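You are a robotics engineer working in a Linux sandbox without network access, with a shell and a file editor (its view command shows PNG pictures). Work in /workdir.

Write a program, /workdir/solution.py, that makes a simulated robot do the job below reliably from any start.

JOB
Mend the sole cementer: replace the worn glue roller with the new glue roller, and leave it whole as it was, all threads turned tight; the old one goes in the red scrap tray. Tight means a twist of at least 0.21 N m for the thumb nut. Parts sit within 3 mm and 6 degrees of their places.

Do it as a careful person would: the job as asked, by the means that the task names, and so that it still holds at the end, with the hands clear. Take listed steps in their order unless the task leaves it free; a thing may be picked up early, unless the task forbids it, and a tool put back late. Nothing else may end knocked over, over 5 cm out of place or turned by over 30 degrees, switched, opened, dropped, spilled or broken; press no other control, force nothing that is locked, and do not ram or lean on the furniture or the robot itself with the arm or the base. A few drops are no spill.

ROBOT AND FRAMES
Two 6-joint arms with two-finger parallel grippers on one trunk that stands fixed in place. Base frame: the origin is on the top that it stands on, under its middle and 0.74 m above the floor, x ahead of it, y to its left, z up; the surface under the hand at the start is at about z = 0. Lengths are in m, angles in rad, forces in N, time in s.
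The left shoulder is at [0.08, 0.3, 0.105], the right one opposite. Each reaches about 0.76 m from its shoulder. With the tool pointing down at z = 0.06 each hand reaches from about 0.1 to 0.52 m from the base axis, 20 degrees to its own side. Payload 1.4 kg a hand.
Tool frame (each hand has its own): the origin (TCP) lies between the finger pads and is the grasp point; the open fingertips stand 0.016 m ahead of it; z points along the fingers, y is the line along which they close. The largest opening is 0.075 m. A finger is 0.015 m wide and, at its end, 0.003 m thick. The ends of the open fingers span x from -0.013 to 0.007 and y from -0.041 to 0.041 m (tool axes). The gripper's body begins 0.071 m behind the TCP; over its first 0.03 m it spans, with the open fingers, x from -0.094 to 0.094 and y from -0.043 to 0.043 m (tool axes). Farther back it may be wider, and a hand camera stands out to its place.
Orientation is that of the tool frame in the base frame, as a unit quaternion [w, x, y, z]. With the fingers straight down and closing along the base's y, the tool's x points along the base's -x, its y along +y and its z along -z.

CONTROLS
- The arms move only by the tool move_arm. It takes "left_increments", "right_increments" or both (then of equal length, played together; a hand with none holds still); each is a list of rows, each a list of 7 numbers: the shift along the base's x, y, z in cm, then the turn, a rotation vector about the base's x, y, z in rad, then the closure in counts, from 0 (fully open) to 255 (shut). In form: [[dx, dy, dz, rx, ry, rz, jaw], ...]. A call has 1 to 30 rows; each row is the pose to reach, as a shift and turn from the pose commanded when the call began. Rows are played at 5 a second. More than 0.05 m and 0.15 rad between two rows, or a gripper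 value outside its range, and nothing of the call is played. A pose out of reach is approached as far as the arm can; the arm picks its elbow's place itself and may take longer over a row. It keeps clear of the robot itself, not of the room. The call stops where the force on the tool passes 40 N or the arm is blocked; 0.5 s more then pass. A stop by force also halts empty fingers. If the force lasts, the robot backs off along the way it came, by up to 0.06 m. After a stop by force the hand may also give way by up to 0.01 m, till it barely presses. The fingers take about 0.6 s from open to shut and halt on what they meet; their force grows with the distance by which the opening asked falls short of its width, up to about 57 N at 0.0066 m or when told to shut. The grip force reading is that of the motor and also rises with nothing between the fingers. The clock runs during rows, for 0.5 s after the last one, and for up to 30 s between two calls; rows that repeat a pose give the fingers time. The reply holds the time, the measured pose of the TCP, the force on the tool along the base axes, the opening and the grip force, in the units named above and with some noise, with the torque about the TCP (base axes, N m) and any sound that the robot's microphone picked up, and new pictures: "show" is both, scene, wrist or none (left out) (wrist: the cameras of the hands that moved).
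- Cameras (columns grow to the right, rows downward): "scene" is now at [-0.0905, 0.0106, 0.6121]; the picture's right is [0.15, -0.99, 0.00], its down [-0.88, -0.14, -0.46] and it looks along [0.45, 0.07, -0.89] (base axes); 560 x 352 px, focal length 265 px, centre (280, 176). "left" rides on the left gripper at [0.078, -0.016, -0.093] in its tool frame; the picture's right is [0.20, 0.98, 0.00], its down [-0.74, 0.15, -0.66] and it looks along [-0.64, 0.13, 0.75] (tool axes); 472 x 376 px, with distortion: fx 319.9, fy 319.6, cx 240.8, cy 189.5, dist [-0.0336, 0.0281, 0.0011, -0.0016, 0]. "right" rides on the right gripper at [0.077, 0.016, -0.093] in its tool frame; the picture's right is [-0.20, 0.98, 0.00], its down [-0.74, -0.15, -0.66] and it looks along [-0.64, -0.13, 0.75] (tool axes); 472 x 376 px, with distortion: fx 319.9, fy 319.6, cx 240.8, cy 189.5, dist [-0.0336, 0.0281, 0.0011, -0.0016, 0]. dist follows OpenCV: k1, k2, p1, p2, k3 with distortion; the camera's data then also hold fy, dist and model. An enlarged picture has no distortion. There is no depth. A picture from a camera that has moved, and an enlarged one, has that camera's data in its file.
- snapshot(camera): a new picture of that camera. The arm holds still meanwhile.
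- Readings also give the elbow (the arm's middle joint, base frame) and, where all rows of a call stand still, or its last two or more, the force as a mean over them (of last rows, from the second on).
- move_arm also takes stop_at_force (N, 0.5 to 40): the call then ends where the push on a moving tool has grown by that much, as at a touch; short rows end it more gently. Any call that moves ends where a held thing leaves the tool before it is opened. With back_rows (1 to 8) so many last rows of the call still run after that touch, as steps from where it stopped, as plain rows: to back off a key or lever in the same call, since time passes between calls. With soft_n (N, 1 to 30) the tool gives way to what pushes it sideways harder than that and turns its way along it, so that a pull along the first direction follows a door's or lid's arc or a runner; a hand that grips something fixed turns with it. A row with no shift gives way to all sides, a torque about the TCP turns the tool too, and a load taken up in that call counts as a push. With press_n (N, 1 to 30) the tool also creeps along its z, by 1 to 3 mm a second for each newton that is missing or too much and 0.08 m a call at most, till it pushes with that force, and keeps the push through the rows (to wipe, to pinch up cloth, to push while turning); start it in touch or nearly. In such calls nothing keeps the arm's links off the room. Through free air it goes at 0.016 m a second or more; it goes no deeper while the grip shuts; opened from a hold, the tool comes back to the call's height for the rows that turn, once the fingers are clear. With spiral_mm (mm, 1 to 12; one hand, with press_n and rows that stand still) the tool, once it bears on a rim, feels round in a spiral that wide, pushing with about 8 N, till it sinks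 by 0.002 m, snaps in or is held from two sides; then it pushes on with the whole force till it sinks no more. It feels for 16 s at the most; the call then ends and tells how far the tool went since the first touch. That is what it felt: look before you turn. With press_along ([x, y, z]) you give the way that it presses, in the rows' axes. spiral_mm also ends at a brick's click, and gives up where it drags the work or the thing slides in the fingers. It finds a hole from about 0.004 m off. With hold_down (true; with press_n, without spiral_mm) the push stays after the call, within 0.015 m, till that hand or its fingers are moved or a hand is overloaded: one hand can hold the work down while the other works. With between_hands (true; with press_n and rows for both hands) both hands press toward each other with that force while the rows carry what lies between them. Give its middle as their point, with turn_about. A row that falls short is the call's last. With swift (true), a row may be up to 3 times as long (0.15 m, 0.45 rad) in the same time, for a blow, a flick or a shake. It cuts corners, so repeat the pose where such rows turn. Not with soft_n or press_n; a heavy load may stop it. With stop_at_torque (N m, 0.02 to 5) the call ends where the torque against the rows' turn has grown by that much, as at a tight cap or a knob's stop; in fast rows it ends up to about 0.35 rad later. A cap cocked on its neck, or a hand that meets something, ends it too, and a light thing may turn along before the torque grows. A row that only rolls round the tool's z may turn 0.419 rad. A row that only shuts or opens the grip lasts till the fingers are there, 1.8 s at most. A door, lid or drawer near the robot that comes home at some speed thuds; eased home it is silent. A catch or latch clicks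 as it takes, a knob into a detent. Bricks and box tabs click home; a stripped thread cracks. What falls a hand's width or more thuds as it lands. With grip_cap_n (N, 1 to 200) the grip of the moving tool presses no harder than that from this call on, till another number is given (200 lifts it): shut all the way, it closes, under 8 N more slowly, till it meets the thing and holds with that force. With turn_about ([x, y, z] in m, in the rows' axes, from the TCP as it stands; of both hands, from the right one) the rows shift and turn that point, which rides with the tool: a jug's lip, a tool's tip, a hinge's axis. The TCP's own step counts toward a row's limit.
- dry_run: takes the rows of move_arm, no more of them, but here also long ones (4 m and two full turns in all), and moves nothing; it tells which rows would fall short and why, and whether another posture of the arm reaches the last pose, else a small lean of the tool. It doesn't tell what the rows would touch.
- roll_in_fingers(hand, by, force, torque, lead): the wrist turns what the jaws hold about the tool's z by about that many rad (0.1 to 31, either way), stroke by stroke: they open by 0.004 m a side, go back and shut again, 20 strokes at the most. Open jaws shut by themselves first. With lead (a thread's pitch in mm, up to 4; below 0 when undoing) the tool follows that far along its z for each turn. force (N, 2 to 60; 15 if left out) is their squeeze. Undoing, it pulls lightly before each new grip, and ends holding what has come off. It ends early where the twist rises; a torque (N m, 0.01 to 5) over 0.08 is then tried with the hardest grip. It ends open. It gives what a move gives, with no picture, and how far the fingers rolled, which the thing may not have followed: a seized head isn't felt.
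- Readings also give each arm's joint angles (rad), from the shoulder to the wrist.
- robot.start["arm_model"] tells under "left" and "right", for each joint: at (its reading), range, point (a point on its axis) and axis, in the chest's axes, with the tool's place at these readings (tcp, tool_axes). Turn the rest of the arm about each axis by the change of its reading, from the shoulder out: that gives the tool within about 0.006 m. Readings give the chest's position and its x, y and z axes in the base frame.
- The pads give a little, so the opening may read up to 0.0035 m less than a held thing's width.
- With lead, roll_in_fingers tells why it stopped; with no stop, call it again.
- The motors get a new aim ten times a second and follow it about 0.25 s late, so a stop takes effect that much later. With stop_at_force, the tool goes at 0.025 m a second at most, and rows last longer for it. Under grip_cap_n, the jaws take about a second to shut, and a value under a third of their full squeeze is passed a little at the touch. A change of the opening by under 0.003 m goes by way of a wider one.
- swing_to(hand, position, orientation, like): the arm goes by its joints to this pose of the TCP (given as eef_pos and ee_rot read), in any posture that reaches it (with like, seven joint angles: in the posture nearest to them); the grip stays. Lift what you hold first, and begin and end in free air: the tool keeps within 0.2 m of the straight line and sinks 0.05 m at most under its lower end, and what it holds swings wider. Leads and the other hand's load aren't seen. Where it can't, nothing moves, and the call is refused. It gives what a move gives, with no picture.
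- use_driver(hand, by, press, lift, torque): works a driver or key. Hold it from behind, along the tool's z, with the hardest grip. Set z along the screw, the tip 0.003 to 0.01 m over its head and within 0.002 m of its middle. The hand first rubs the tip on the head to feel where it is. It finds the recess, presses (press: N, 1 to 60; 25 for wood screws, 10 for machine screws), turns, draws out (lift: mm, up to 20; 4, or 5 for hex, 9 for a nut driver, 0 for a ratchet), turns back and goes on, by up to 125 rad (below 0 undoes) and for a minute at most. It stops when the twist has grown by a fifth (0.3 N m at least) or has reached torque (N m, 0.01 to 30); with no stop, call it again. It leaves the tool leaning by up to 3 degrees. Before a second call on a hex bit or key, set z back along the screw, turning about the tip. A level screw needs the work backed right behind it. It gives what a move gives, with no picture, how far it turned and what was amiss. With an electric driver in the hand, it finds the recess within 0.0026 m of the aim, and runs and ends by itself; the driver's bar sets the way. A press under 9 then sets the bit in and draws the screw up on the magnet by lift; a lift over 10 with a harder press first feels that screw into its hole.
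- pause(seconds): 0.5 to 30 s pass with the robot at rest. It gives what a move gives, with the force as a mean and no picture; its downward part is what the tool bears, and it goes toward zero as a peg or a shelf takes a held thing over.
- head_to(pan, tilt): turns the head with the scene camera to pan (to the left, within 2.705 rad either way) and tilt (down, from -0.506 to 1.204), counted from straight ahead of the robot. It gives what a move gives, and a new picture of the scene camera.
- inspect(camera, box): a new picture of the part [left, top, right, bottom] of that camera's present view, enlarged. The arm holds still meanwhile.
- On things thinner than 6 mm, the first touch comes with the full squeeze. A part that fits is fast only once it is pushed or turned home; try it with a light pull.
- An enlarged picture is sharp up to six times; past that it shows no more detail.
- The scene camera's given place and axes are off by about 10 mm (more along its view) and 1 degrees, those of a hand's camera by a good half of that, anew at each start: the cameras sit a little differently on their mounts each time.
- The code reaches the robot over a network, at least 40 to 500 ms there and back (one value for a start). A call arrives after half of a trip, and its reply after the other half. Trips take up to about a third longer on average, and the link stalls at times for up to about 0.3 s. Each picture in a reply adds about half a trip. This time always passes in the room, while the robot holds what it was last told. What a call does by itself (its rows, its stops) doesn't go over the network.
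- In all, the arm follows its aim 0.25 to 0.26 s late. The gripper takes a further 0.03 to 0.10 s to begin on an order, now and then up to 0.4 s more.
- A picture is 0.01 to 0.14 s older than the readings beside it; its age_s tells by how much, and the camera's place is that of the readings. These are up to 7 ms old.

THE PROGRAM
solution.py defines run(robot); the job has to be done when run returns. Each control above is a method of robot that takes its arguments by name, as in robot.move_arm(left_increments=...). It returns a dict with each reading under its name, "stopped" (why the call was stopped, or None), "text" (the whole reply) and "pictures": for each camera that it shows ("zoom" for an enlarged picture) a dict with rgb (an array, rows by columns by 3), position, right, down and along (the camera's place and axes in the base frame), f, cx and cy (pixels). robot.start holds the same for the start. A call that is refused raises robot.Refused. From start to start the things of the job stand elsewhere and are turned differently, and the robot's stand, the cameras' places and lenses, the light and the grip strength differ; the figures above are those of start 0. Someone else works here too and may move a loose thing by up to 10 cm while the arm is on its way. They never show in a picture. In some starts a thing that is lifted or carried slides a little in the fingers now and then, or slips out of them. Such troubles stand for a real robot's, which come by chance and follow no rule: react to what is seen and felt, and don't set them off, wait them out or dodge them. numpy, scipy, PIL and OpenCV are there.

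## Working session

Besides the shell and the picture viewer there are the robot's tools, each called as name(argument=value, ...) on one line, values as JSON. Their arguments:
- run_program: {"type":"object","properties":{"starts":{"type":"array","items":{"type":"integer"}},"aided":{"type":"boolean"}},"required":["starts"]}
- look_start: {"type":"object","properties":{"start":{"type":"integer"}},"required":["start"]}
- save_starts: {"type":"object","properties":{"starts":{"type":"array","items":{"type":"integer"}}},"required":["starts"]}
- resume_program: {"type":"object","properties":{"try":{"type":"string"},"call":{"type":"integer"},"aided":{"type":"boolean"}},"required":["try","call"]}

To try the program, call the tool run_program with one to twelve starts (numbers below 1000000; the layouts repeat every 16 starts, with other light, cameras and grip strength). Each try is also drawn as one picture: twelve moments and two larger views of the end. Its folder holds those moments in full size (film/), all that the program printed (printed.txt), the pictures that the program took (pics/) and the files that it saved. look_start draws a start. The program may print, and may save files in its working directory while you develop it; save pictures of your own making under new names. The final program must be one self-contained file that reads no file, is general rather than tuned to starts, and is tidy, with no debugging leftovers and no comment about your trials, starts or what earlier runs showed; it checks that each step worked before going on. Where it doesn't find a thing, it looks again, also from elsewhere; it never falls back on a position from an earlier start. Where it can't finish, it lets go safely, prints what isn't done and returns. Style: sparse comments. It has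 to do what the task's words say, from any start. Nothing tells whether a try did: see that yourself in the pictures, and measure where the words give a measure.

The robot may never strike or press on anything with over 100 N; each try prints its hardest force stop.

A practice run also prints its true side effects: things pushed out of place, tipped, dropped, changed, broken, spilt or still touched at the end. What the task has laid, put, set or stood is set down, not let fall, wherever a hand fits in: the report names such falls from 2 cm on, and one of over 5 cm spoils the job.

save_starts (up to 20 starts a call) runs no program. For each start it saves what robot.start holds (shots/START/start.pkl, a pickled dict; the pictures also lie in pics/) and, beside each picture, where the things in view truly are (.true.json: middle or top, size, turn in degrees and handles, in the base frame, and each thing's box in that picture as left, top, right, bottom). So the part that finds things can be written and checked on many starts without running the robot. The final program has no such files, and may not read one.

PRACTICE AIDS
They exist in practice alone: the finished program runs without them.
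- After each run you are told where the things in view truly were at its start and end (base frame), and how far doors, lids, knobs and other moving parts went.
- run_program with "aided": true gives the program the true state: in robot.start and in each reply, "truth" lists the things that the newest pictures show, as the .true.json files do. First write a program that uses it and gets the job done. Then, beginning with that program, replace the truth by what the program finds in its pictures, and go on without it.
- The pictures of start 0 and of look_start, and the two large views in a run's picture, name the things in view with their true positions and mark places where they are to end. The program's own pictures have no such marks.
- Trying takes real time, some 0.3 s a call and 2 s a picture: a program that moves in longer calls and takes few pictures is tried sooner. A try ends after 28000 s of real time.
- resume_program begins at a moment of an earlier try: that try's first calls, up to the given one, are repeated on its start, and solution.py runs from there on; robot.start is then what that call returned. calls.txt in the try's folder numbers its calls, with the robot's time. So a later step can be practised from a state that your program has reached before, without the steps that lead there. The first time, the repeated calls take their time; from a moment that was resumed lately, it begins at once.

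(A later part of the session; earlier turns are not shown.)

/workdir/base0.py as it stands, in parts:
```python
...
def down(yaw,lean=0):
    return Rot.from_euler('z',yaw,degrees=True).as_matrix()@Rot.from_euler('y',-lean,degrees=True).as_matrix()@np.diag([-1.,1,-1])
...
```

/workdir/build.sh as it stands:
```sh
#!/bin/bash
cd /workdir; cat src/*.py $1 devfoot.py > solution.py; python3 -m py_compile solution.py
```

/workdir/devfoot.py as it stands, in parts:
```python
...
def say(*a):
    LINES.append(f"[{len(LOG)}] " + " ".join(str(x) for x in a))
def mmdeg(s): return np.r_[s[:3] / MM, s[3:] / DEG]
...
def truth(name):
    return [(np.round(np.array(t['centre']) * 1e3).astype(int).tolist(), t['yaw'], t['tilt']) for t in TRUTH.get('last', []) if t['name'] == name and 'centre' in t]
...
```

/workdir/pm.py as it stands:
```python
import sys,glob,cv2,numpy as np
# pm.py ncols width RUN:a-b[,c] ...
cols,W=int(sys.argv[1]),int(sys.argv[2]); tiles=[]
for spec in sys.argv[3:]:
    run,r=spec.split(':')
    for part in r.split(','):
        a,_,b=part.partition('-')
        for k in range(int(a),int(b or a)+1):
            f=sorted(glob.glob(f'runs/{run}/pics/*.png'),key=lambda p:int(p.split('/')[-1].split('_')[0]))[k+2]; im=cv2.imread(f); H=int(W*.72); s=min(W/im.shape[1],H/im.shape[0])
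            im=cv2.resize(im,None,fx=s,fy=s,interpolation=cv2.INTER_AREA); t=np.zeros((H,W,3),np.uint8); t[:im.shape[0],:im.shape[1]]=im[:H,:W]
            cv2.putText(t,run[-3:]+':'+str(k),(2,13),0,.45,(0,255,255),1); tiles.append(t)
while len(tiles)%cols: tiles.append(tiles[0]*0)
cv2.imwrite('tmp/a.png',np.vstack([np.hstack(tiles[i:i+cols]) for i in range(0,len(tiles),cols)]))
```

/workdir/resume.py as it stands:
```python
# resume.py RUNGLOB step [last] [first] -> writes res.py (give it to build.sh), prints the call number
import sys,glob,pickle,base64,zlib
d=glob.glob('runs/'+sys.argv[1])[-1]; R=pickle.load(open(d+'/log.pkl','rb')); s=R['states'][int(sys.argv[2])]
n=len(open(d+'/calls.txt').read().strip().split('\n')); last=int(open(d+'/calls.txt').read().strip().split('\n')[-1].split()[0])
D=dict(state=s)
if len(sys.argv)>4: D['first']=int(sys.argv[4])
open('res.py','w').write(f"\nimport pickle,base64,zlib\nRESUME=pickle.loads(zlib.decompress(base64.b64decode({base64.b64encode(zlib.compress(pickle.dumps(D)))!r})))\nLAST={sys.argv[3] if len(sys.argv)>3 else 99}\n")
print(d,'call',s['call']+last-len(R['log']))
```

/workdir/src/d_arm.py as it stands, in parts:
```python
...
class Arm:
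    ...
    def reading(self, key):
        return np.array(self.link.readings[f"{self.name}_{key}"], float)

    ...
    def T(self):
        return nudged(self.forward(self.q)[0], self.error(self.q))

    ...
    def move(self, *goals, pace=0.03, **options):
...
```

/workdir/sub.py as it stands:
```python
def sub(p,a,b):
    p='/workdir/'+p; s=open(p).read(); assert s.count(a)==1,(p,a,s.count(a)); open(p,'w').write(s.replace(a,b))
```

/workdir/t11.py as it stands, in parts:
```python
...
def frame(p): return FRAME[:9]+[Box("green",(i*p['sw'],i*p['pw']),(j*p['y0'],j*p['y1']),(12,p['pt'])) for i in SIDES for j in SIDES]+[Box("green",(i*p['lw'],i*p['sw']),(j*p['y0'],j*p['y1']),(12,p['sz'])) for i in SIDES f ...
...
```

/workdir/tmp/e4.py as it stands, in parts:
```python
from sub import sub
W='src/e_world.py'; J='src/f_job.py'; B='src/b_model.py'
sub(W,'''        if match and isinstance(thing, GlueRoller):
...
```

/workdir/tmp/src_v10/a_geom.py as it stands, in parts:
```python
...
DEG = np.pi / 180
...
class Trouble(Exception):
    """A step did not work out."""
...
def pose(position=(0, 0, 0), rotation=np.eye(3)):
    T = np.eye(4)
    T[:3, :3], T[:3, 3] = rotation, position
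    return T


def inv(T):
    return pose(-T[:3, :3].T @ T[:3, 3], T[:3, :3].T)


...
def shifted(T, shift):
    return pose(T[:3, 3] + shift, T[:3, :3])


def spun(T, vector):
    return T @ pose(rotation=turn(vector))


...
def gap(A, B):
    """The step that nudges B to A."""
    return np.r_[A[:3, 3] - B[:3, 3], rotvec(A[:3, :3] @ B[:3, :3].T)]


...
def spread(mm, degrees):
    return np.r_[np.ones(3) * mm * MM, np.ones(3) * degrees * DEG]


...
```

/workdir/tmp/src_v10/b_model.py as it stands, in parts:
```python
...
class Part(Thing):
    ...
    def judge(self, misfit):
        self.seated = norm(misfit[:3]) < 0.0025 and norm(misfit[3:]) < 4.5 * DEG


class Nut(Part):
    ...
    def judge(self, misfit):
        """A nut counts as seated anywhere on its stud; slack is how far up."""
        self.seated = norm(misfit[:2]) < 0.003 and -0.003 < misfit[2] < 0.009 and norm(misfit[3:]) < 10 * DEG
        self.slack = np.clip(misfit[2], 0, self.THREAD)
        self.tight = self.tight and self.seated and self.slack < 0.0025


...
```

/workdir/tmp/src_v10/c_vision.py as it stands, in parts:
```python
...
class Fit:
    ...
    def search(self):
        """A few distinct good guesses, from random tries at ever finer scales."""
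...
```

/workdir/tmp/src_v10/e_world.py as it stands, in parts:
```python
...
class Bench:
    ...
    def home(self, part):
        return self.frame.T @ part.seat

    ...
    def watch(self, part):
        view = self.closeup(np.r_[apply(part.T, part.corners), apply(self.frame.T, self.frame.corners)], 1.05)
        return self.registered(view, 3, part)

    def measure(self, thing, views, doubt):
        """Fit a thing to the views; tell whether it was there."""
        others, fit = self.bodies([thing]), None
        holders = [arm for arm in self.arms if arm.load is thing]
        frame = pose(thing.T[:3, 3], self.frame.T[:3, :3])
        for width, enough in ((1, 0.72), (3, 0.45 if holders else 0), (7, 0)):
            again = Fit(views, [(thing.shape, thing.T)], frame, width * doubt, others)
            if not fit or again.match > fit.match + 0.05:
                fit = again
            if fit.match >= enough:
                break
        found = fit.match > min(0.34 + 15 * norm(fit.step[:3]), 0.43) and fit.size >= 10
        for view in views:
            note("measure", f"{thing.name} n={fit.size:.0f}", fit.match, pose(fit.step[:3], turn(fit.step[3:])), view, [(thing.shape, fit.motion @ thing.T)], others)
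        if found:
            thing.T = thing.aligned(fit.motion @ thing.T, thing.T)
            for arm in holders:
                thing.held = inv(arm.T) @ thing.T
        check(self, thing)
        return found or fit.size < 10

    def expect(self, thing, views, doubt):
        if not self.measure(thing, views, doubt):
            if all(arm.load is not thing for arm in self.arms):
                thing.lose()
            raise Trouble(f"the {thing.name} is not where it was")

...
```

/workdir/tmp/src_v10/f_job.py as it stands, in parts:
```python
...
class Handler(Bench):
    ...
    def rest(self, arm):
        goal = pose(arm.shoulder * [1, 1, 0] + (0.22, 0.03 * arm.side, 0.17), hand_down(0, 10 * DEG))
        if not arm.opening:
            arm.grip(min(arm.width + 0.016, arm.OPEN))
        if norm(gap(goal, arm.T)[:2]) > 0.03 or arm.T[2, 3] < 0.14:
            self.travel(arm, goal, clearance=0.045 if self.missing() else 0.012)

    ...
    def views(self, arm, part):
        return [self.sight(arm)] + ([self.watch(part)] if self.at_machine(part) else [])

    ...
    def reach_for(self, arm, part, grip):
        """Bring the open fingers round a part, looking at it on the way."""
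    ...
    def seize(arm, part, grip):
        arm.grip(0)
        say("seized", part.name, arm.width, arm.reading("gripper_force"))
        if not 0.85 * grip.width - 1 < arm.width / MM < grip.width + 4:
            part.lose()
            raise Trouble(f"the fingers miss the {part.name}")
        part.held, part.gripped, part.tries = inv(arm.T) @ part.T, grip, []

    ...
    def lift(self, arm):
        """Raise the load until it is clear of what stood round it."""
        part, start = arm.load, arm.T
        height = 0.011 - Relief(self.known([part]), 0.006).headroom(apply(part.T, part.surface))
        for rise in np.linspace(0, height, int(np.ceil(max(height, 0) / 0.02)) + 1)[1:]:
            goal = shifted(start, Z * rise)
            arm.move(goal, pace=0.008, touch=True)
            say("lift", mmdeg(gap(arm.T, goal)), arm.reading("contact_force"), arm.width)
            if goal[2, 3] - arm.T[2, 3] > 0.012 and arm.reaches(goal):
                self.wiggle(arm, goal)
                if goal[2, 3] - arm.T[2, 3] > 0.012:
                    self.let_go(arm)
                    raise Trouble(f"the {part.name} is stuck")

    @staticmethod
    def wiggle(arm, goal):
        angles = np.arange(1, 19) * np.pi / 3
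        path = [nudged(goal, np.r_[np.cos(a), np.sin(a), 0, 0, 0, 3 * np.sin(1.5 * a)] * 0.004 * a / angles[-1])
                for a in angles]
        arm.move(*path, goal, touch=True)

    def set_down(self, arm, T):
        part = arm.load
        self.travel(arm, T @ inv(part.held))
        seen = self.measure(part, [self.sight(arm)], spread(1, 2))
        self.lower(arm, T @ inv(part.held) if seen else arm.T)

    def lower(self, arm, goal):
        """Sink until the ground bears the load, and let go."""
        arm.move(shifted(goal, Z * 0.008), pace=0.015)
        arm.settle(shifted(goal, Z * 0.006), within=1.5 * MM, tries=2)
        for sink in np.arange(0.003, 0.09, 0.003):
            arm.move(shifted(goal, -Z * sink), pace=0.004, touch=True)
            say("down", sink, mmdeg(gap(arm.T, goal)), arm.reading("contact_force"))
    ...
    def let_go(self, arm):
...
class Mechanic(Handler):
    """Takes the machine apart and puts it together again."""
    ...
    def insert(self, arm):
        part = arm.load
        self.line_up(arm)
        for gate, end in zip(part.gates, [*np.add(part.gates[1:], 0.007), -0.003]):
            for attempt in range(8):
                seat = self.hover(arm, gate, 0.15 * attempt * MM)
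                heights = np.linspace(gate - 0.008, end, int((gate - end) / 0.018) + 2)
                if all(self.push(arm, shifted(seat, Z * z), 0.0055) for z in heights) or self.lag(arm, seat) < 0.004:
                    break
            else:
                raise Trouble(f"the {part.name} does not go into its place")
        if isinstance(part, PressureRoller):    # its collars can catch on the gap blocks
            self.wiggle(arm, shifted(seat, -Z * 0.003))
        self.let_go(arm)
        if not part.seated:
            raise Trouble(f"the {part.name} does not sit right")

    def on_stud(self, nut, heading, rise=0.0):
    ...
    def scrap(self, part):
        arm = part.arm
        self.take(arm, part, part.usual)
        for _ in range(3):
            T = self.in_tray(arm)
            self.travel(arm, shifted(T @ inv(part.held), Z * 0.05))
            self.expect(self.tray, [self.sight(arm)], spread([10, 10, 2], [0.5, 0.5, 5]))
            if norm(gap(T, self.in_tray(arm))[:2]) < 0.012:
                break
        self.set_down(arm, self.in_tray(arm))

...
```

```bash
cd /workdir && python3 - <<'E'
from sub import sub
sub('src/f_job.py','''        if isinstance(part, PressureRoller):    # its collars can catch on the gap blocks
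            self.wiggle(arm, shifted(seat, -Z * 0.003))
        self.let_go(arm)
        if not part.seated:
            raise Trouble(f"the {part.name} does not sit right")
''','''        self.let_go(arm)
        if isinstance(part, PressureRoller):
            self.ease_home(arm, part)
        if not part.seated:
            raise Trouble(f"the {part.name} does not sit right")

    def ease_home(self, arm, roller):
        """If one end of the roller sits high, draw its collar off the gap block there and press it down."""
        for pull in (0.005, 0.009):
            misfit = self.misfit(roller)
            if not roller.seated or misfit[2] < 0.0007:
                return
            self.reach_for(arm, roller, roller.usual)
            self.seize(arm, roller, roller.usual)
            arm.load, arm.load_width, roller.seated = roller, arm.width, False
            end, seat = np.sign(misfit[3]), shifted(roller.seat, -Z * 0.003)
            drawn = shifted(seat, -Y * end * pull)
            dipped = [spun(T, -X * end * 2 * DEG) for T in (drawn, seat)]
            arm.move(*(self.frame.T @ T @ inv(roller.held) for T in (drawn, *dipped, seat)), pace=0.002, touch=True)
            say("eased", mmdeg(gap(arm.T @ roller.held, self.home(roller))), arm.reading("contact_force"))
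            self.let_go(arm)
''')
E
grep -n "def spun" -A4 src/a_geom.py; grep -n "def between" -A8 src/a_geom.py; grep -n "def gap" -A5 src/a_geom.py; grep -n "=====\|-----" runs/019_start221/log.txt | sed -n 18,34p; grep -n "^\[5[5-7][0-9]\]" runs/019_start221/log.txt | cut -c1-170 | tail -22
```

```text
69:def spun(T, vector):
70-    return T @ pose(rotation=turn(vector))
71-
72-
73-def nudged(T, step):
83:def between(A, B, pace, arc):
84-    step = gap(B, A)
85-    count = int(max(norm(step[:3]) / pace, norm(step[3:]) / arc)) + 1
86-    return [nudged(A, step * k / count) for k in range(1, count + 1)]
87-
88-
89-def norm(v):
90-    return np.linalg.norm(v, axis=-1)
91-
78:def gap(A, B):
79-    """The step that nudges B to A."""
80-    return np.r_[A[:3, 3] - B[:3, 3], rotvec(A[:3, :3] @ B[:3, :3].T)]
81-
82-
83-def between(A, B, pace, arc):
391:[396] ----- fit new glue roller
441:[439] ===== round 9 t=861.5
461:[450] ----- fit gap block
502:[478] ===== round 10 t=921.0
520:[488] ----- fit gap block
526:[490] ===== round 11 t=941.4
548:[506] ----- fit gap block
589:[536] ===== round 12 t=1047.9
605:[545] ----- fit pressure roller
644:[578] ===== round 13 t=1112.9
656:[584] ----- fit bridge plate
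695:[612] ===== round 14 t=1162.0
705:[617] ----- fit thumb nut
777:[713] ===== round 15 t=1419.7
785:[717] ----- fit thumb nut
868:[822] ===== round 16 t=1673.9
624:[561]  watch 3 0.84 [ 0.4 -0.3  0.  -0.1 -0.  -0. ]
625:[561] #225 measure pressure roller n=176 0.73 [-0.   0.1  0.2  0.2 -0.   0.2]
626:[561] #226 measure pressure roller n=176 0.73 [-0.   0.1  0.2  0.2 -0.   0.2]
627:[561]    check pressure roller at [178.3  74.1 161. ] rot [ 0.9 -0.3  0. ] err [0.3 0.1 1. ] true yaw/tilt -90.0 10
628:[561] slide [-0.1 -0.5  0.1 -0.3  0.  -0.4]
629:[565] #227 sight right n=123 w=1.3 sd=0.4 0.73 [-0.   0.2 -0.1 -0.  -0.   0.1]
630:[566]  watch 3 0.82 [ 0.4 -0.3  0.  -0.1 -0.  -0. ]
631:[566] #228 measure pressure roller n=173 0.76 [-0.1 -0.  -0.2 -0.3 -0.  -0.1]
632:[566] #229 measure pressure roller n=173 0.76 [-0.1 -0.  -0.2 -0.3 -0.  -0.1]
633:[566]    check pressure roller at [175.3  70.3 127.2] rot [-0.8  0.2 -0.1] err [0.3 0.3 0.2] true yaw/tilt -90.0 11
634:[570] hover [ 0.2 -0.  30.2  0.1  0.   0.1]
635:[571] push 1.2 [-0.   0.1 21.   0.1 -0.1  0. ] [ 1.2  3.7 -2.5]
636:[572] push -0.8 [ 0.2  0.4  7.4  0.2 -0.1 -0.1] [ 0.8  3.1 -2.7]
637:[573] push 5.3 [ 0.6  0.6  1.7  0.4 -0.1 -0.1] [0.  1.  0.6]
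638:[575] travel right top 146 end 146 tip 0 0 0
639:[577] #230 sight right n=157 w=1.3 sd=0.5 0.74 [0.2 0.2 0.5 0.2 0.  0. ]
640:[578]  watch 3 0.81 [ 0.4 -0.3 -0.  -0.1 -0.  -0. ]
641:[578] #231 measure pressure roller n=146 0.78 [ 0.4  0.  -0.5  0.8 -0.   0. ]
642:[578] #232 measure pressure roller n=146 0.78 [ 0.4  0.  -0.5  0.8 -0.   0. ]
643:[578]    check pressure roller at [175.4  70.8  99.3] rot [ 1.1 -0.2 -0. ] err [ 0.4 -0.2 -0.7] true yaw/tilt -90.0 11
644:[578] ===== round 13 t=1112.9
645:[578] travel right top 170 end 170 tip 0 0 0
```

```bash
cd /workdir && cp res.py tmp/res_wiggle.py && python3 resume.py 019_start221 13 13 && cat >> res.py <<'E'

def step(self):
    roller = self.upper[2]; arm = roller.arm
    self.expect(roller, self.views(arm, roller), spread([3, 3, 2], 3)); roller.judge(self.misfit(roller))
    say('BEFORE', mmdeg(self.misfit(roller)), truth('gap block'), truth('pressure roller'))
    self.ease_home(arm, roller)
    self.rest(arm); self.watch(roller)
    say('AFTER', mmdeg(self.misfit(roller)), truth('gap block'), truth('pressure roller'))
    raise KeyboardInterrupt
Mechanic.step = step
E
./build.sh res.py
```

```text
runs/019_start221 call 578
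```

resume_program(try="019_start221", call=578, aided=true)

```text
start 221: the program ran to its end; ended at 1143 s after 20 calls; force stops 0; side effects: none; picture: runs/028_start221/film.png
truly, at the start (base frame, m): new glue roller middle [0.269, -0.206, 0.03], turned -90.0 degrees; bridge plate middle [0.175, 0.07, 0.132], turned -90.0 degrees; gap block middle [0.175, -0.014, 0.094], turned -90.0 degrees; gap block middle [0.175, 0.154, 0.094], turned 90.0 degrees; thumb nut middle [0.151, 0.004, 0.134], turned -90.0 degrees; thumb nut middle [0.199, 0.136, 0.134], turned -90.0 degrees; worn glue roller middle [0.175, 0.074, 0.052], turned -90.0 degrees; scrap tray middle [0.245, 0.425, 0.018], turned -73.0 degrees; leaflet middle [0.533, 0.007, 0.133], turned -86.0 degrees
truly, at the end (base frame, m): new glue roller middle [0.175, 0.075, 0.052], turned -90.0 degrees; pressure roller middle [0.174, 0.071, 0.098], turned -90.0 degrees; bridge plate middle [0.277, 0.068, 0.026], turned -90.0 degrees; gap block middle [0.176, -0.014, 0.094], turned -90.0 degrees; gap block middle [0.175, 0.155, 0.094], turned 90.0 degrees; thumb nut middle [0.341, -0.066, 0.008], turned -30.0 degrees; thumb nut middle [0.356, 0.023, 0.008], turned -86.0 degrees; worn glue roller middle [0.245, 0.415, 0.026], turned 107.0 degrees; red scrap tray top [0.245, 0.425, 0.004], turned -73.0 degrees; scrap tray middle [0.245, 0.425, 0.018], turned -73.0 degrees; heel block middle [-0.05, 0.29, 0.032], turned 179.0 degrees; leaflet middle [0.533, 0.007, 0.133], turned -86.0 degrees
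```

```bash
cd /workdir && cut -c1-220 runs/028_start221/log.txt
```

```text
[1] ===== round 13 t=1114.2
[2] #0 sight right n=230 w=1.3 sd=0.4 0.75 [ 0.1 -0.1  0.1  0.1  0.   0. ]
[3]  watch 3 0.83 [ 0.4 -0.4 -0.  -0.1 -0.  -0. ]
[3] #1 measure pressure roller n=119 0.80 [-0.  0.  0.  0. -0.  0.]
[3] #2 measure pressure roller n=119 0.80 [-0.  0.  0.  0. -0.  0.]
[3]    check pressure roller at [175.4  70.8  99.3] rot [ 1.1 -0.2 -0. ] err [ 0.4 -0.2 -0.7] true yaw/tilt -90.0 11
[3] BEFORE [ 0.4  0.8  1.3  1.1  0.  -0. ] [([176, -14, 94], -90.0, 0), ([175, 153, 94], 90.0, 0)] [([175, 71, 100], -90.0, 11)]
[3] travel right top 146 end 146
[5] #3 sight right n=220 w=1.3 sd=0.4 0.77 [-0.2  0.1 -0.3 -0.1 -0.  -0. ]
[7] #4 sight right n=262 w=1.3 sd=0.2 0.70 [ 0.5 -0.   0.1 -0.1 -0.1 -0. ]
[12] seized pressure roller 0.0335 53.0
[13] eased [ 0.8  1.   0.6  0.2 -0.1 -0. ] [ 1.3  4.  -0.3]
[15] travel right top 145 end 145
[17] #5 sight right n=154 w=1.3 sd=0.5 0.72 [ 0.7  0.1  0.1  0.1 -0.   0. ]
[18]  watch 3 0.78 [ 0.4 -0.4  0.  -0.1 -0.  -0. ]
[18] #6 measure pressure roller n=116 0.83 [-1.3 -0.6 -1.4  0.6 -0.   0.2]
[18] #7 measure pressure roller n=116 0.83 [-1.3 -0.6 -1.4  0.6 -0.   0.2]
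[18]    check pressure roller at [174.6  70.4  97.2] rot [ 0.8 -0.1  0.2] err [ 0.6 -0.6 -0.8] true yaw/tilt -90.0 8
[18] travel right top 170 end 170
[20]  watch 3 0.79 [ 0.4 -0.3 -0.2 -0.1  0.   0. ]
[20] AFTER [-0.4  0.4 -0.8  0.8  0.   0.2] [([176, -14, 94], -90.0, 0), ([175, 155, 94], 90.0, 0)] [([174, 71, 98], -90.0, 8)]
[20] real 41 cpu 4
```

```bash
cd /workdir; python3 - <<'E'
import glob,re
for d in sorted(glob.glob('runs/019_*')+glob.glob('runs/021_*')+glob.glob('runs/023_*')):
    try: L=open(d+'/log.txt').read().split('\n')
    except: continue
    idx=[i for i,l in enumerate(L) if '----- scrap' in l]
    for i in idx[-1:]:
        j=next((k for k in range(i+1,len(L)) if '=====' in L[k]),len(L))
        pre=[l for l in L[:i] if 'check scrap' in l]
        ch=[l for l in L[i:j] if 'check scrap' in l]
        f=lambda l: (re.search(r'err (\[.*?\])',l) or [0,'?'])[1]
        print(d[5:], int(d.split('start')[1])%16, f(pre[0]), f(pre[-1]), [f(l) for l in ch])
E
python3 pm.py 4 400 027_start514:122-135,147,148
```

```text
019_start212 4 [ 2.6  2.8 -0.6] [ 2.6  2.4 -0.5] ['[-1.   3.8 -1.9]']
019_start213 5 [-8.3 -2.  12.4] [-8.6 -2.2 12.4] ['[-2.1  7.3 -3.4]']
019_start214 6 [ 0.2  0.9 -0.5] [-0.2  1.1 -0.5] ['[ 0.6  1.3 -2. ]']
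019_start215 7 [ 2.5  3.9 -1.5] [ 3.2  4.2 -1.5] ['[-2.1 10.6 -3.5]']
019_start216 8 [ 2.5  2.3 -0.5] [ 2.8  2.9 -0.5] ['[-1.6  3.8 -2.9]']
019_start217 9 [-2.3  0.  -0.5] [-2.6  1.2 -0.5] ['[-0.5  2.  -0.7]']
019_start218 10 [ 1.5  3.4 -0.5] [ 2.   2.5 -0.5] ['[-3.2  4.7 -2.3]']
019_start219 11 [-1.1  1.2 -0.5] [-1.5  0.9 -0.5] ['[-2.5  0.9 -5.4]']
019_start220 12 [ 0.7  2.3 -0.5] [ 0.6  2.3 -0.5] ['[-4.2  3.9 -1.6]']
019_start221 13 [ 0.3  0.1 -0.5] [-2.   0.1 -0.5] ['[-3.9 -0.7 -3. ]']
019_start222 14 [ 0.9  1.5 -0.5] [ 0.9  1.4 -0.5] ['[ 2.8  1.8 -1.5]']
019_start223 15 [ 4.7  2.7 -0.5] [ 4.7  3.5 -0.5] ['[ 0.3  2.  -3.7]']
021_start224 0 [ 0.9  1.4 -0.5] [ 6.3 10.  -0.5] ['[ 3.4 12.  -1.2]']
021_start225 1 [ 0.9  1.9 -0.5] [-2.6  2.5 -0.6] ['[-2.6  1.8 -2.1]']
021_start226 2 [-1.2  1.2 -0.5] [-0.1  1.1 -0.5] ['[-2.1  1.1 -4.2]']
021_start227 3 [ 0.6  1.6 -0.5] [ 1.3  1.6 -0.8] ['[-0.7  1.4 -3.4]']
021_start228 4 [ 1.7  1.7 -0.5] [ 1.4  2.  -0.6] ['[-1.   2.9 -2.4]']
021_start229 5 [-0.2  1.5 -0.5] [-2.8  2.2 -0.5] ['[ 0.2  2.  -1. ]']
021_start230 6 [ 0.5  0.5 -0.8] [ 1.2  0.8 -0.9] ['[-1.8  2.1 -4.6]']
021_start231 7 [ 0.2  2.2 -0.5] [ 0.3  2.1 -0.5] ['[-2.2  2.3 -2.5]']
021_start232 8 [ 2.1  2.6 -0. ] [ 1.4  3.2 -0.5] ['[-2.   3.9 -3. ]']
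021_start233 9 [-3.2 -1.3 -0.5] [-3.5 -1.  -0.5] ['[-3.5 -0.6 -2.9]']
021_start304 0 [ 1.9  1.5 -0.5] [-1.2 -2.5 -0.5] ['[-3.8 -0.8 -0.7]']
021_start309 5 [-2.9  2.6 -0.5] [-0.1  2.5 -0.5] ['[-1.5  2.1 -1.2]']
023_start230 6 [-0.6  1.5 -0.5] [-0.9  1.5 -0.5] ['[-0.8  1.2 -3.5]']
023_start234 10 [ 0.3  1.7 -0.5] [ 0.5  1.6 -0.5] ['[-5.1  3.9 -2.6]']
023_start235 11 [-0.3  2.1 -0.5] [-0.2  2.5 -0.5] ['[-1.7  2.4 -2.8]']
023_start236 12 [ 0.3  2.7 -0.5] [ 0.5  2.5 -0.5] ['[-5.3  4.2 -1.4]']
023_start237 13 [-2.4  0.  -0.5] [-2.   0.2 -0.6] ['[-4.7 -0.9 -4.7]']
023_start238 14 [ 2.8  2.3 -0.5] [ 1.6  2.4 -0.5] ['[-1.6  2.8 -0.9]']
023_start239 15 [ 4.   2.  -0.7] [ 4.2  1.8 -0.5] ['[-1.2 -0.1 -4.6]']
023_start240 0 [ 1.2  1.3 -0.5] [-1.7 -2.6 -0.5] ['[-5.3 -0.2 -1.2]']
023_start241 1 [ 0.2  1.8 -0.5] [ 0.3  1.9 -0.5] ['[-4.9  4.6 -1.5]']
023_start242 2 [-1.4 -0.4 -0.5] [-1.2  0.4 -0.5] ['[-0.8  0.1 -2.5]']
023_start243 3 [0.9 3.  0.3] [ 1.9  1.5 -0.8] ['[-1.2  0.5 -3.4]']
023_start309 5 [ 0.3  2.7 -0.5] [-3.3  2.8 -0.5] ['[-1.7  2.8 -1.7]']
```

View /workdir/tmp/a.png

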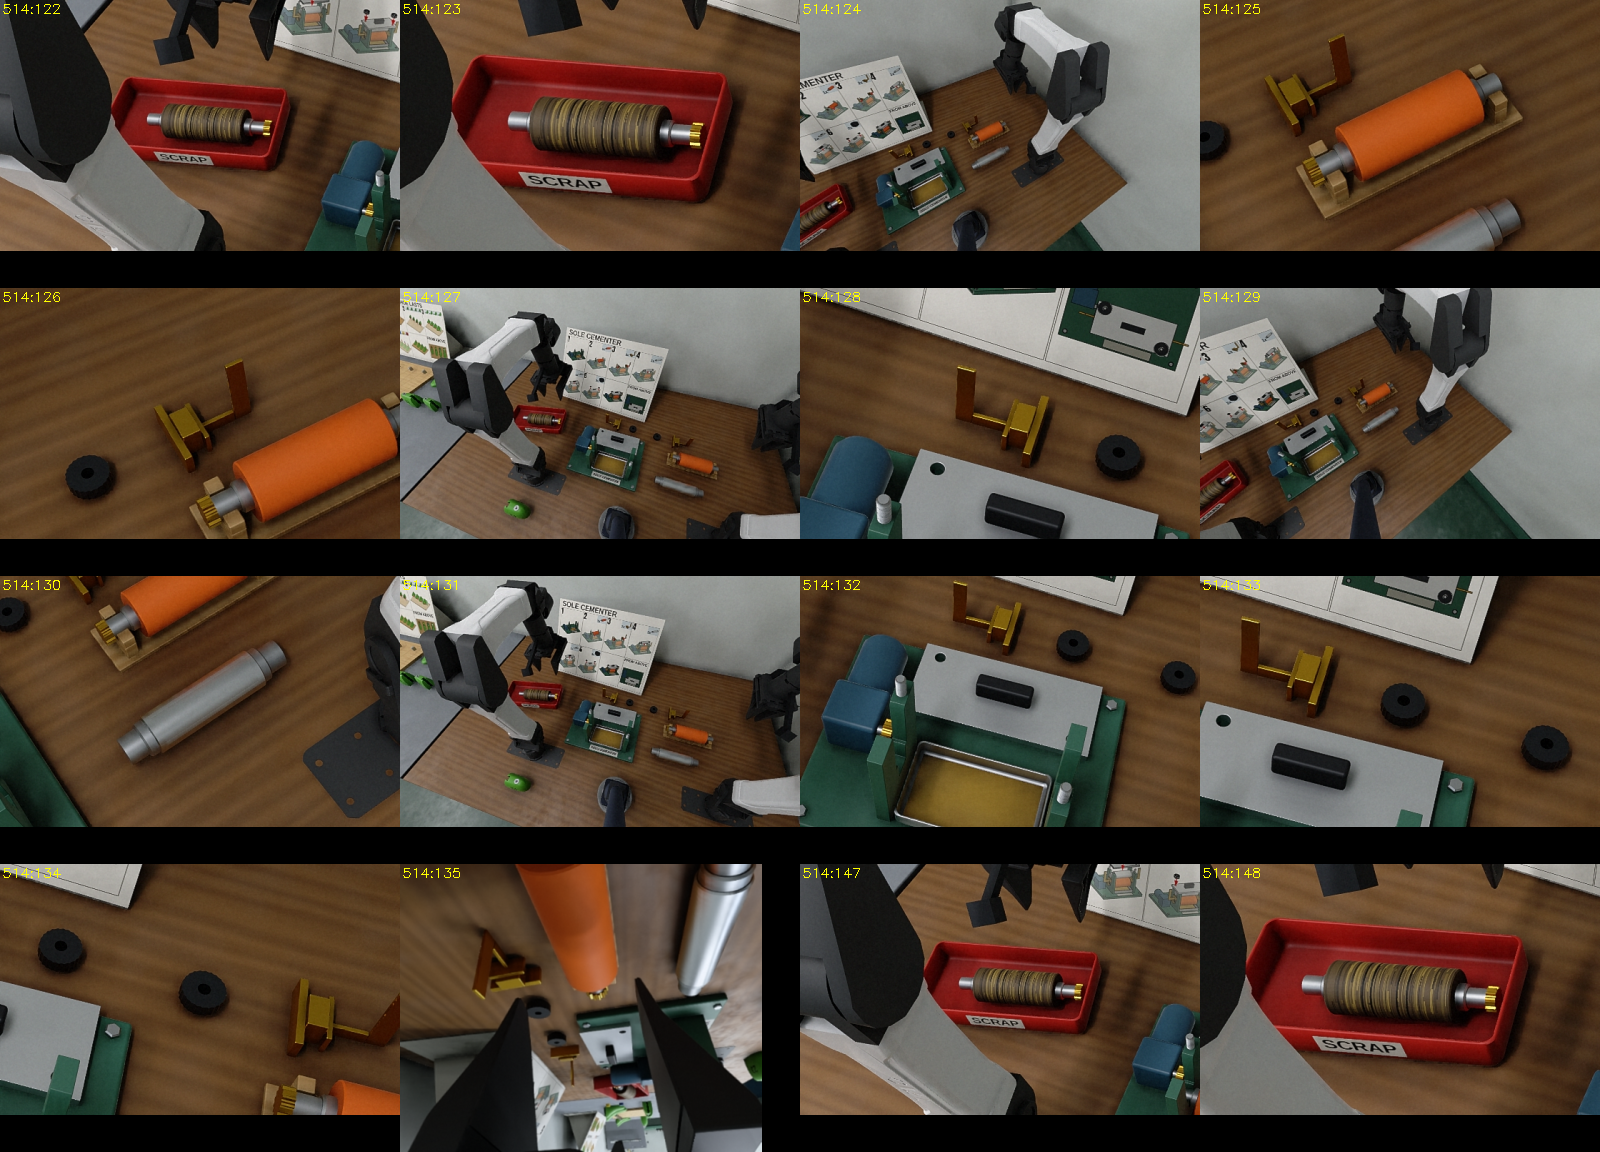

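```bash
cd /workdir && python3 pm.py 4 400 027_start514:102,103,114-121 027_start513:117-120; grep -n "" runs/027_start514/calls.txt | sed -n 1,3p | cut -c1-200
```

```text
1:1 1.4 s head_to
2:2 1.8 s inspect
3:3 5.2 s inspect
```

View /workdir/tmp/a.png

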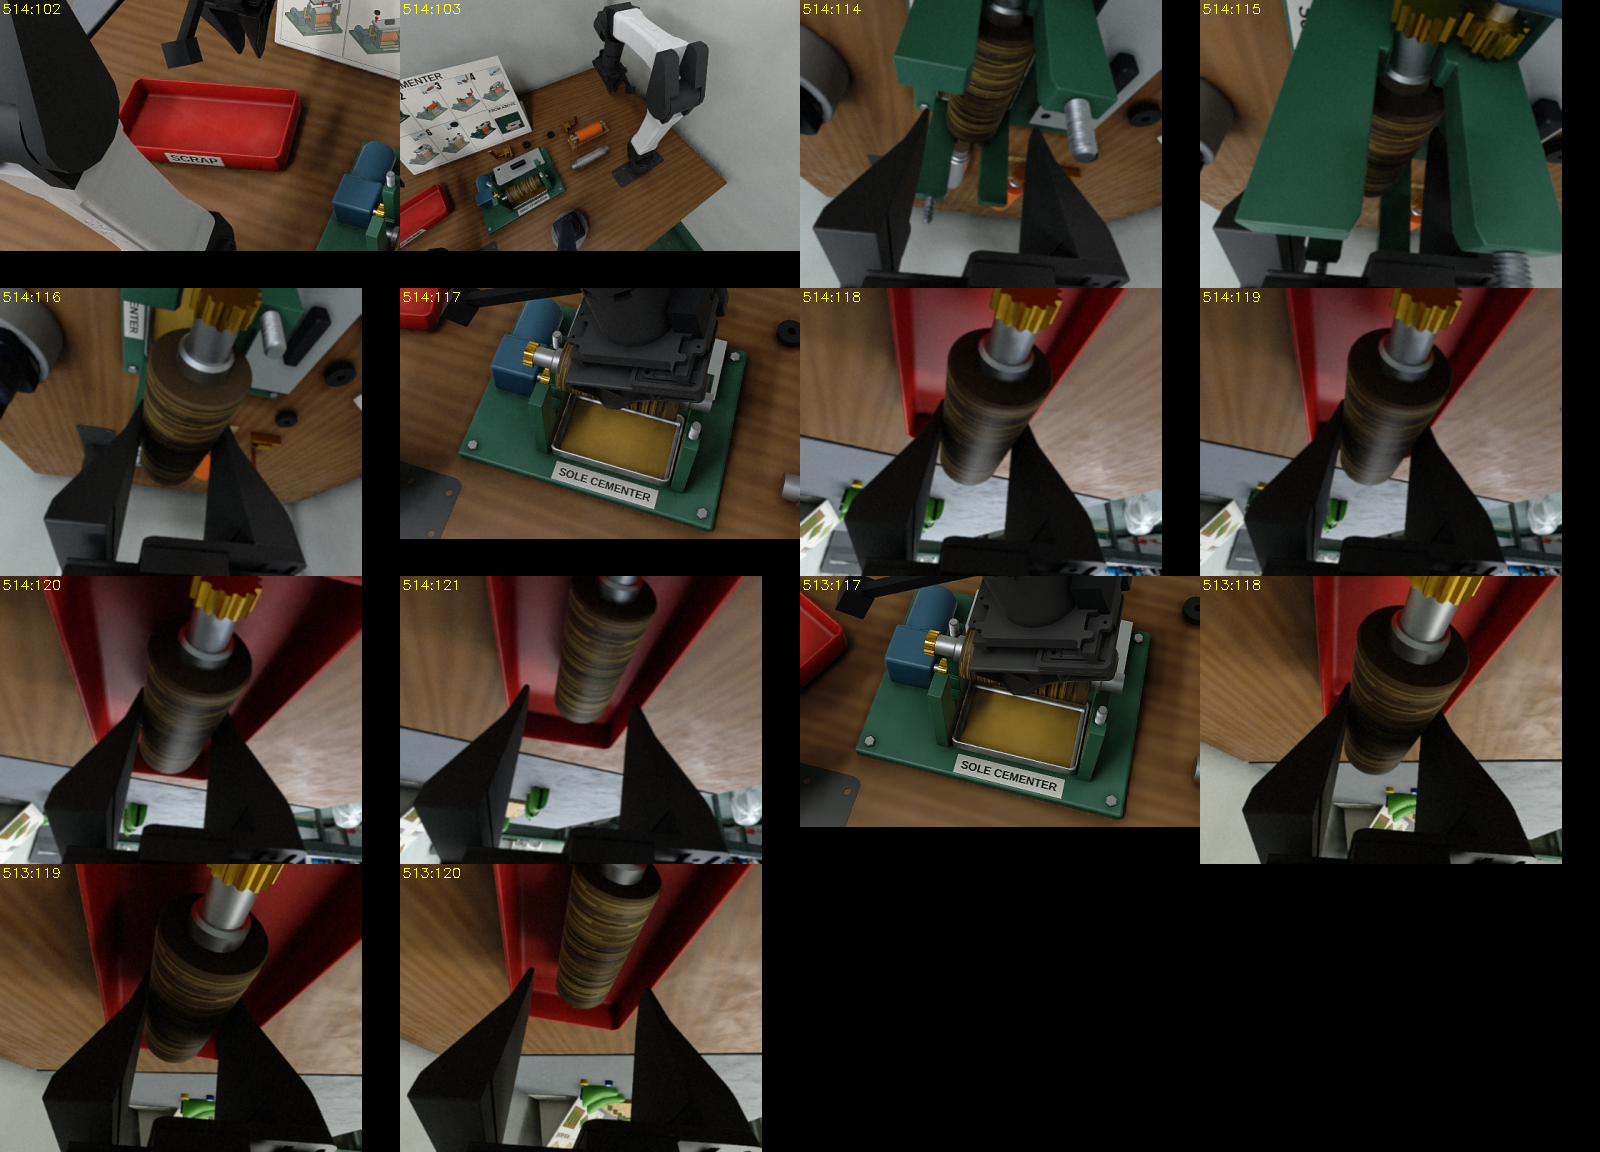

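```bash
cd /workdir && python3 - <<'E'
import glob,re,numpy as np
num=lambda s: np.array([float(x) for x in s.strip('[]').split()])
def parse(l):
    m=re.search(r'at (\[.*?\]) rot (\[.*?\]) err (\[.*?\])',l)
    return m and (num(m[1]),num(m[2]),num(m[3]))
R=[]
for d in sorted(glob.glob('runs/018_*')+glob.glob('runs/019_*')+glob.glob('runs/021_*')+glob.glob('runs/023_*')):
    try: L=open(d+'/log.txt').read().split('\n')
    except: continue
    idx=[i for i,l in enumerate(L) if '----- scrap' in l]
    for i in idx[-1:]:
        j=next((k for k in range(i+1,len(L)) if '=====' in L[k]),len(L))
        try:
            pre=parse([l for l in L[:i] if 'check scrap' in l][-1]); post=parse([l for l in L[i:j] if 'check scrap' in l][-1])
            w=parse([l for l in L[i:j] if 'check worn' in l][-1])
            tray=pre[0]-pre[2]; roller=w[0]-w[2]
        except Exception as e: continue
        a=np.radians(pre[1][2]); ax=np.array([[np.cos(a),np.sin(a)],[-np.sin(a),np.cos(a)]])
        off=ax@(roller-tray)[:2]; cor=ax@(post[0]-pre[0])[:2]
        m=[l for l in L[i:j] if 'measure scrap' in l][-1].split('measure scrap tray')[1][:12]
        print(d[5:], 'off',off.round(1),'corr',cor.round(1),'without',(off-cor).round(1),m); R.append(np.r_[off,off-cor])
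R=np.array(R); print(np.sqrt((R**2).mean(0)),abs(R).max(0))
E
sed -n '/^class Fit/,/^class /p' src/c_vision.py
```

```text
018_start200 off [-2.5 -2.6] corr [-1.9  0.1] without [-0.6 -2.7]  n=71 0.90 [
018_start201 off [  1.5 -11.6] corr [-1.3 -0.2] without [  2.7 -11.4]  n=65 0.78 [
018_start202 off [-4.9 -6.4] corr [-7.1  0.1] without [ 2.3 -6.5]  n=80 0.85 [
018_start203 off [ 1.  -6.2] corr [-3.2  0.4] without [ 4.2 -6.7]  n=75 0.83 [
018_start204 off [-3.5 -2.2] corr [-6.9 -0.2] without [ 3.4 -2. ]  n=70 0.91 [
018_start207 off [ 3.9 -9.9] corr [-1.  -1.4] without [ 5.  -8.4]  n=73 0.86 [
018_start208 off [-3.8 -5. ] corr [-5.   0.4] without [ 1.2 -5.5]  n=82 0.87 [
018_start209 off [5.3 5. ] corr [-4.2 -0.2] without [9.5 5.2]  n=67 0.76 [
018_start211 off [-2.1 -4. ] corr [-5.5 -0.3] without [ 3.4 -3.7]  n=76 0.88 [
019_start212 off [-4.2 -3.4] corr [-3.9  0.3] without [-0.3 -3.7]  n=62 0.88 [
019_start213 off [-7.  -0.7] corr [ 5.5 10.1] without [-12.5 -10.8]  n=51 0.74 [
019_start214 off [ 3.8 -5.1] corr [0.8 0.2] without [ 3.  -5.3]  n=63 0.91 [
019_start215 off [-0.  1.] corr [-5.5  6.2] without [ 5.5 -5.2]  n=57 0.65 [
019_start216 off [ 1.4 -1.7] corr [-4.5 -0.1] without [ 5.9 -1.6]  n=61 0.88 [
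019_start217 off [-0.2 -7.3] corr [2.2 0.1] without [-2.4 -7.4]  n=60 0.80 [
019_start218 off [-4.2 -2.9] corr [-5.6 -0. ] without [ 1.5 -2.9]  n=65 0.83 [
019_start219 off [-4.2 -6.4] corr [-1.   0.2] without [-3.2 -6.5]  n=63 0.87 [
019_start220 off [-3.2 -3.1] corr [-5.1  0.1] without [ 1.8 -3.2]  n=64 0.84 [
019_start221 off [-3.1 -9.5] corr [-2.1 -0.2] without [-1.  -9.3]  n=66 0.76 [
019_start222 off [0.5 1.9] corr [ 1.9 -0.1] without [-1.4  2. ]  n=58 0.78 [
019_start223 off [ 7.1 -6.9] corr [-4.6  0.1] without [11.7 -7. ]  n=59 0.80 [
021_start224 off [-2.9  7.7] corr [-3.5  0. ] without [0.7 7.7]  n=68 0.81 [
021_start225 off [-2.2 -4.5] corr [ 0.3 -0.6] without [-2.5 -3.9]  n=52 0.78 [
021_start226 off [-5.5 -7.1] corr [-2.   0.4] without [-3.5 -7.4]  n=60 0.84 [
021_start227 off [ 5.9 -6.1] corr [-2.  -0.2] without [ 7.9 -6. ]  n=58 0.77 [
021_start228 off [-4.9 -4.6] corr [-2.6  0.2] without [-2.3 -4.8]  n=58 0.81 [
021_start229 off [-5.2 -7.6] corr [3.  0.1] without [-8.3 -7.7]  n=53 0.89 [
021_start230 off [-0.1 -6. ] corr [-3.   1.4] without [ 2.9 -7.4]  n=47 0.77 [
021_start231 off [-2.8 -5.1] corr [-2.5  0.1] without [-0.3 -5.2]  n=66 0.81 [
021_start232 off [-4.3 -4. ] corr [-3.5 -0. ] without [-0.8 -4. ]  n=67 0.79 [
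021_start233 off [ -4.2 -10.2] corr [0.2 0.4] without [ -4.3 -10.5]  n=59 0.75 [
021_start304 off [-2.4 -8.9] corr [-3.1 -0.1] without [ 0.7 -8.8]  n=57 0.80 [
021_start309 off [-3.4 -6.4] corr [-1.4 -0.5] without [-2.  -5.8]  n=67 0.87 [
023_start230 off [-4.2 -6.9] corr [ 0.1 -0.3] without [-4.3 -6.6]  n=62 0.84 [
023_start234 off [-4.3 -5.1] corr [-6.1 -0.1] without [ 1.7 -5. ]  n=69 0.75 [
023_start235 off [ 0.  -6.1] corr [-1.5  0.1] without [ 1.5 -6.2]  n=62 0.86 [
023_start236 off [-3.9 -4.4] corr [-6.  -0.1] without [ 2.2 -4.2]  n=64 0.86 [
023_start237 off [-2.1 -9.8] corr [-2.9 -0.2] without [ 0.8 -9.6]  n=57 0.82 [
023_start238 off [2.6 6.6] corr [-3.   1.1] without [5.6 5.4]  n=51 0.85 [
023_start239 off [-2.7 -8.6] corr [-5.7 -0.2] without [ 3.  -8.4]  n=60 0.81 [
023_start240 off [-3.2 -9.5] corr [-4.3 -0.1] without [ 1.1 -9.4]  n=64 0.82 [
023_start241 off [-3.1 -2.7] corr [-5.9  0. ] without [ 2.8 -2.7]  n=71 0.77 [
023_start242 off [-4.9 -9.2] corr [ 0.3 -0.4] without [-5.3 -8.8]  n=58 0.84 [
023_start243 off [ 6. -7.] corr [-3.1 -1. ] without [ 9.1 -6. ]  n=59 0.79 [
023_start309 off [-4.4 -6.5] corr [1.6 0.2] without [-6.  -6.6]  n=65 0.87 [
[3.81362093 6.40751866 4.65105802 6.58755505] [ 7.05325781 11.57086846 12.48971257 11.37429652]
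class Fit:
    """The rigid motion of some bodies that lays their edges on those in the views.

    doubt (spreads or a covariance) tells how far they may shift along and turn about the axes of frame.
    size is how much edge should show, match the share that does, overall and in its weakest direction.
    """

    def __init__(self, views, bodies, frame, doubt, others=()):
        self.views, self.bodies, self.frame, self.others = views, bodies, frame, others
        self.prior = np.linalg.inv(doubt if doubt.ndim == 2 else np.diag(doubt ** 2))
        results = [self.refine(start) for start in self.search()]
        _, self.step, self.covariance, self.match, self.size = max(results, key=lambda result: result[0])
        self.motion = self.motion_of(self.step)

    def motion_of(self, step):
        return self.frame @ pose(step[:3], turn(step[3:])) @ inv(self.frame)

    def traces(self, step):
        bodies = [(shape, self.motion_of(step) @ T) for shape, T in self.bodies]
        return [Trace(view, bodies, self.others) for view in self.views], self.frame @ pose(step[:3])

    def search(self):
        """A few distinct good guesses, from random tries at ever finer scales."""
        elite = np.zeros((1, 6))
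        for stage, reach in enumerate((8, 5, 3, 2)):
            traces, frame = self.traces(elite[0])
            traces = [trace for trace in traces if len(trace.points)]
            if not traces:
                return elite[:1]
            flow = np.vstack([np.einsum("ni,nik->nk", trace.across, trace.flow(frame)) for trace in traces])
            metric = flow.T @ flow / len(flow)
            scatter = np.linalg.inv(self.prior + (stage > 0) * 5 * metric / reach ** 2)
            tries = RNG.standard_normal((1000 if stage else 2500, 6)) @ np.linalg.cholesky(scatter).T
            tries = np.r_[elite, tries + elite[RNG.integers(len(elite), size=len(tries))]]
            score = sum(trace.scores(frame, tries - elite[0], reach) for trace in traces)
            score = score / score.max() - 0.004 * (tries @ self.prior * tries).sum(1)
            elite = tries[np.argsort(-score)[:25]]
        starts = []
        for step in [*elite, np.zeros(6)]:
            apart = all((step - other) @ metric @ (step - other) > 9 for other in starts)
            if apart and (len(starts) < 2 or not step.any()):
                starts.append(step)
        return starts

    def refine(self, step):
        prior = self.prior
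        for reach in (8, 5, 3, 3):
            traces, frame = self.traces(step)
            flow = np.vstack([np.einsum("ni,nik->nk", trace.across, trace.flow(frame)) for trace in traces])
            offset, clear = np.hstack([trace.measure(reach) for trace in traces])
            weight = np.hstack([trace.weight for trace in traces])
            change = np.zeros(6)
            for width in np.geomspace(reach * 0.7, reach * 0.3, 6):
                trust = weight * clear / (1 + ((offset - flow @ change) / width) ** 2) ** 2
                information = flow.T @ (flow * trust[:, None]) / 4 + prior
                change = np.linalg.solve(information, flow.T @ (trust * offset) / 4 - prior @ step)
            step = step + change
        found, size = weight * clear * (abs(offset - flow @ change) < 1.5), weight.sum()
        across = np.vstack([trace.across for trace in traces])
        weakest = eigvalsh(across.T * found @ across + np.eye(2) / 2, across.T * weight @ across + 2 * np.eye(2))[0]
        match = (found.sum() / (size + 3) + weakest) / 2
        merit = match * size / (size + 10) - 0.004 * step @ prior @ step
        return merit, step, np.linalg.inv(information), match, size
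```

```bash
cd /workdir && python3 - <<'E'
from sub import sub
sub('src/e_world.py','''        frame = pose(thing.T[:3, 3], self.frame.T[:3, :3])
''','''        frame = pose(thing.T[:3, 3], self.frame.T[:3, :3]) if isinstance(thing, Part) else thing.T
''')
sub('src/f_job.py','''spread([10, 10, 2], [0.5, 0.5, 5]))''','''spread([10, 1, 2], [0.5, 0.5, 5]))     # its ends are hidden''')
E
cat drop.py; cat story.py | head -40
```

```text
# ---- dev: emulated slip-outs
DROPS = dict(n=2, carries=range(14), count=-1, last=None, went=0)
def inject(spy, k):
    b = TRUTH.get('b')
    if not b: return
    D = DROPS
    if 'plan' not in D:
        rng = np.random.default_rng(int(spy.start['pictures']['scene']['rgb'].astype(int).sum()))
        D['plan'] = {int(c): rng.uniform(0.01, 0.42) for c in rng.choice(list(D['carries']), D['n'], replace=False)}; say('DROPPLAN', D['plan']); D['seen'] = []
    key = [x for x in k if x.endswith('increments')][0]; arm = b.arms[key.startswith('right')]
    if not arm.load: return
    tag = (id(arm.load), b.new.seated)
    if tag not in D['seen']: D['seen'].append(tag); D['went'] = 0
    c = D['seen'].index(tag)
    if c not in D['plan']: return
    rows = np.array(k[key]); went = D['went'] + np.cumsum(norm(np.diff(np.r_[np.zeros((1, 3)), rows[:, :3]], axis=0))) / 100; D['went'] = went[-1]
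    if went[-1] < D['plan'][c]: return
    i = int(np.argmax(went >= D['plan'].pop(c))); w = arm.width
    jaw = float(255 * (1 - min(w + 0.008, .075) / .075)); still = rows[i, :6].tolist()
    r = spy.move_arm(**{key: rows[:i + 1].tolist()})
    cmd = nudged(arm.forward(arm.aim)[0], rows[i, :6] * [.01, .01, .01, 1, 1, 1]); b.link.readings.update(r)
    back = (gap(arm.read_pose(), cmd) * [100, 100, 100, 1, 1, 1]).tolist()
    spy.move_arm(**{key: [[0.] * 6 + [jaw]] * 3})
    r = dict(spy.move_arm(**{key: [back + [255.]] * 5})); r['stopped'] = 'the held thing left the tool'
    say('DROP', c, arm.load.name, 'from', apply(pose([.175, .07, 0]) @ inv(b.frame.T), (nudged(arm.read_pose(), arm.error(arm.solve(arm.read_pose(), arm.q))) @ arm.load.held)[:3, 3]) / MM, 'width', r[arm.name + '_width'])
    return r
# story.py RUN... : short account of a run
import sys,glob,re
for g in sys.argv[1:]:
  for d in sorted(glob.glob('runs/'+g+'*')):
    out=[]
    short=lambda s:s.replace('the ','').replace('thumb ','').replace(' glue roller','').replace('gap ','').replace('bridge ','').replace(' roller','').replace(' is not where it was',' gone').replace(' out of fingers','').strip()
    for l in open(d+'/log.txt'):
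        m=re.search(r'===== round (\d+)',l)
        if m: r=m[1]
        if '-----' in l and 'bearings' not in l: out.append(r+':'+short(l.split('-----')[1]))
        if 'TROUBLE' in l and 'slipped' not in l or 'TROUBLE' in l and 'DROP' not in out[-1]: out.append('!'+short(l.split('TROUBLE')[1])[:60])
        if ' DROP ' in l: out.append('DROP@'+str([round(float(x)) for x in l.split('[')[2].split(']')[0].split()]).replace(' ',''))
        if 'Traceback' in l: out.append('CRASH')
        if ' real ' in l: out.append(l.split(']')[1].strip())
    s=' '.join(out); print(d[5:],s[:1000],'...'+s[-30:] if len(s)>1000 else '')
```

```bash
cd /workdir && ./build.sh drop.py && rm -rf tmp/src_v11 && cp -r src tmp/src_v11
```

```text
(no output)
```

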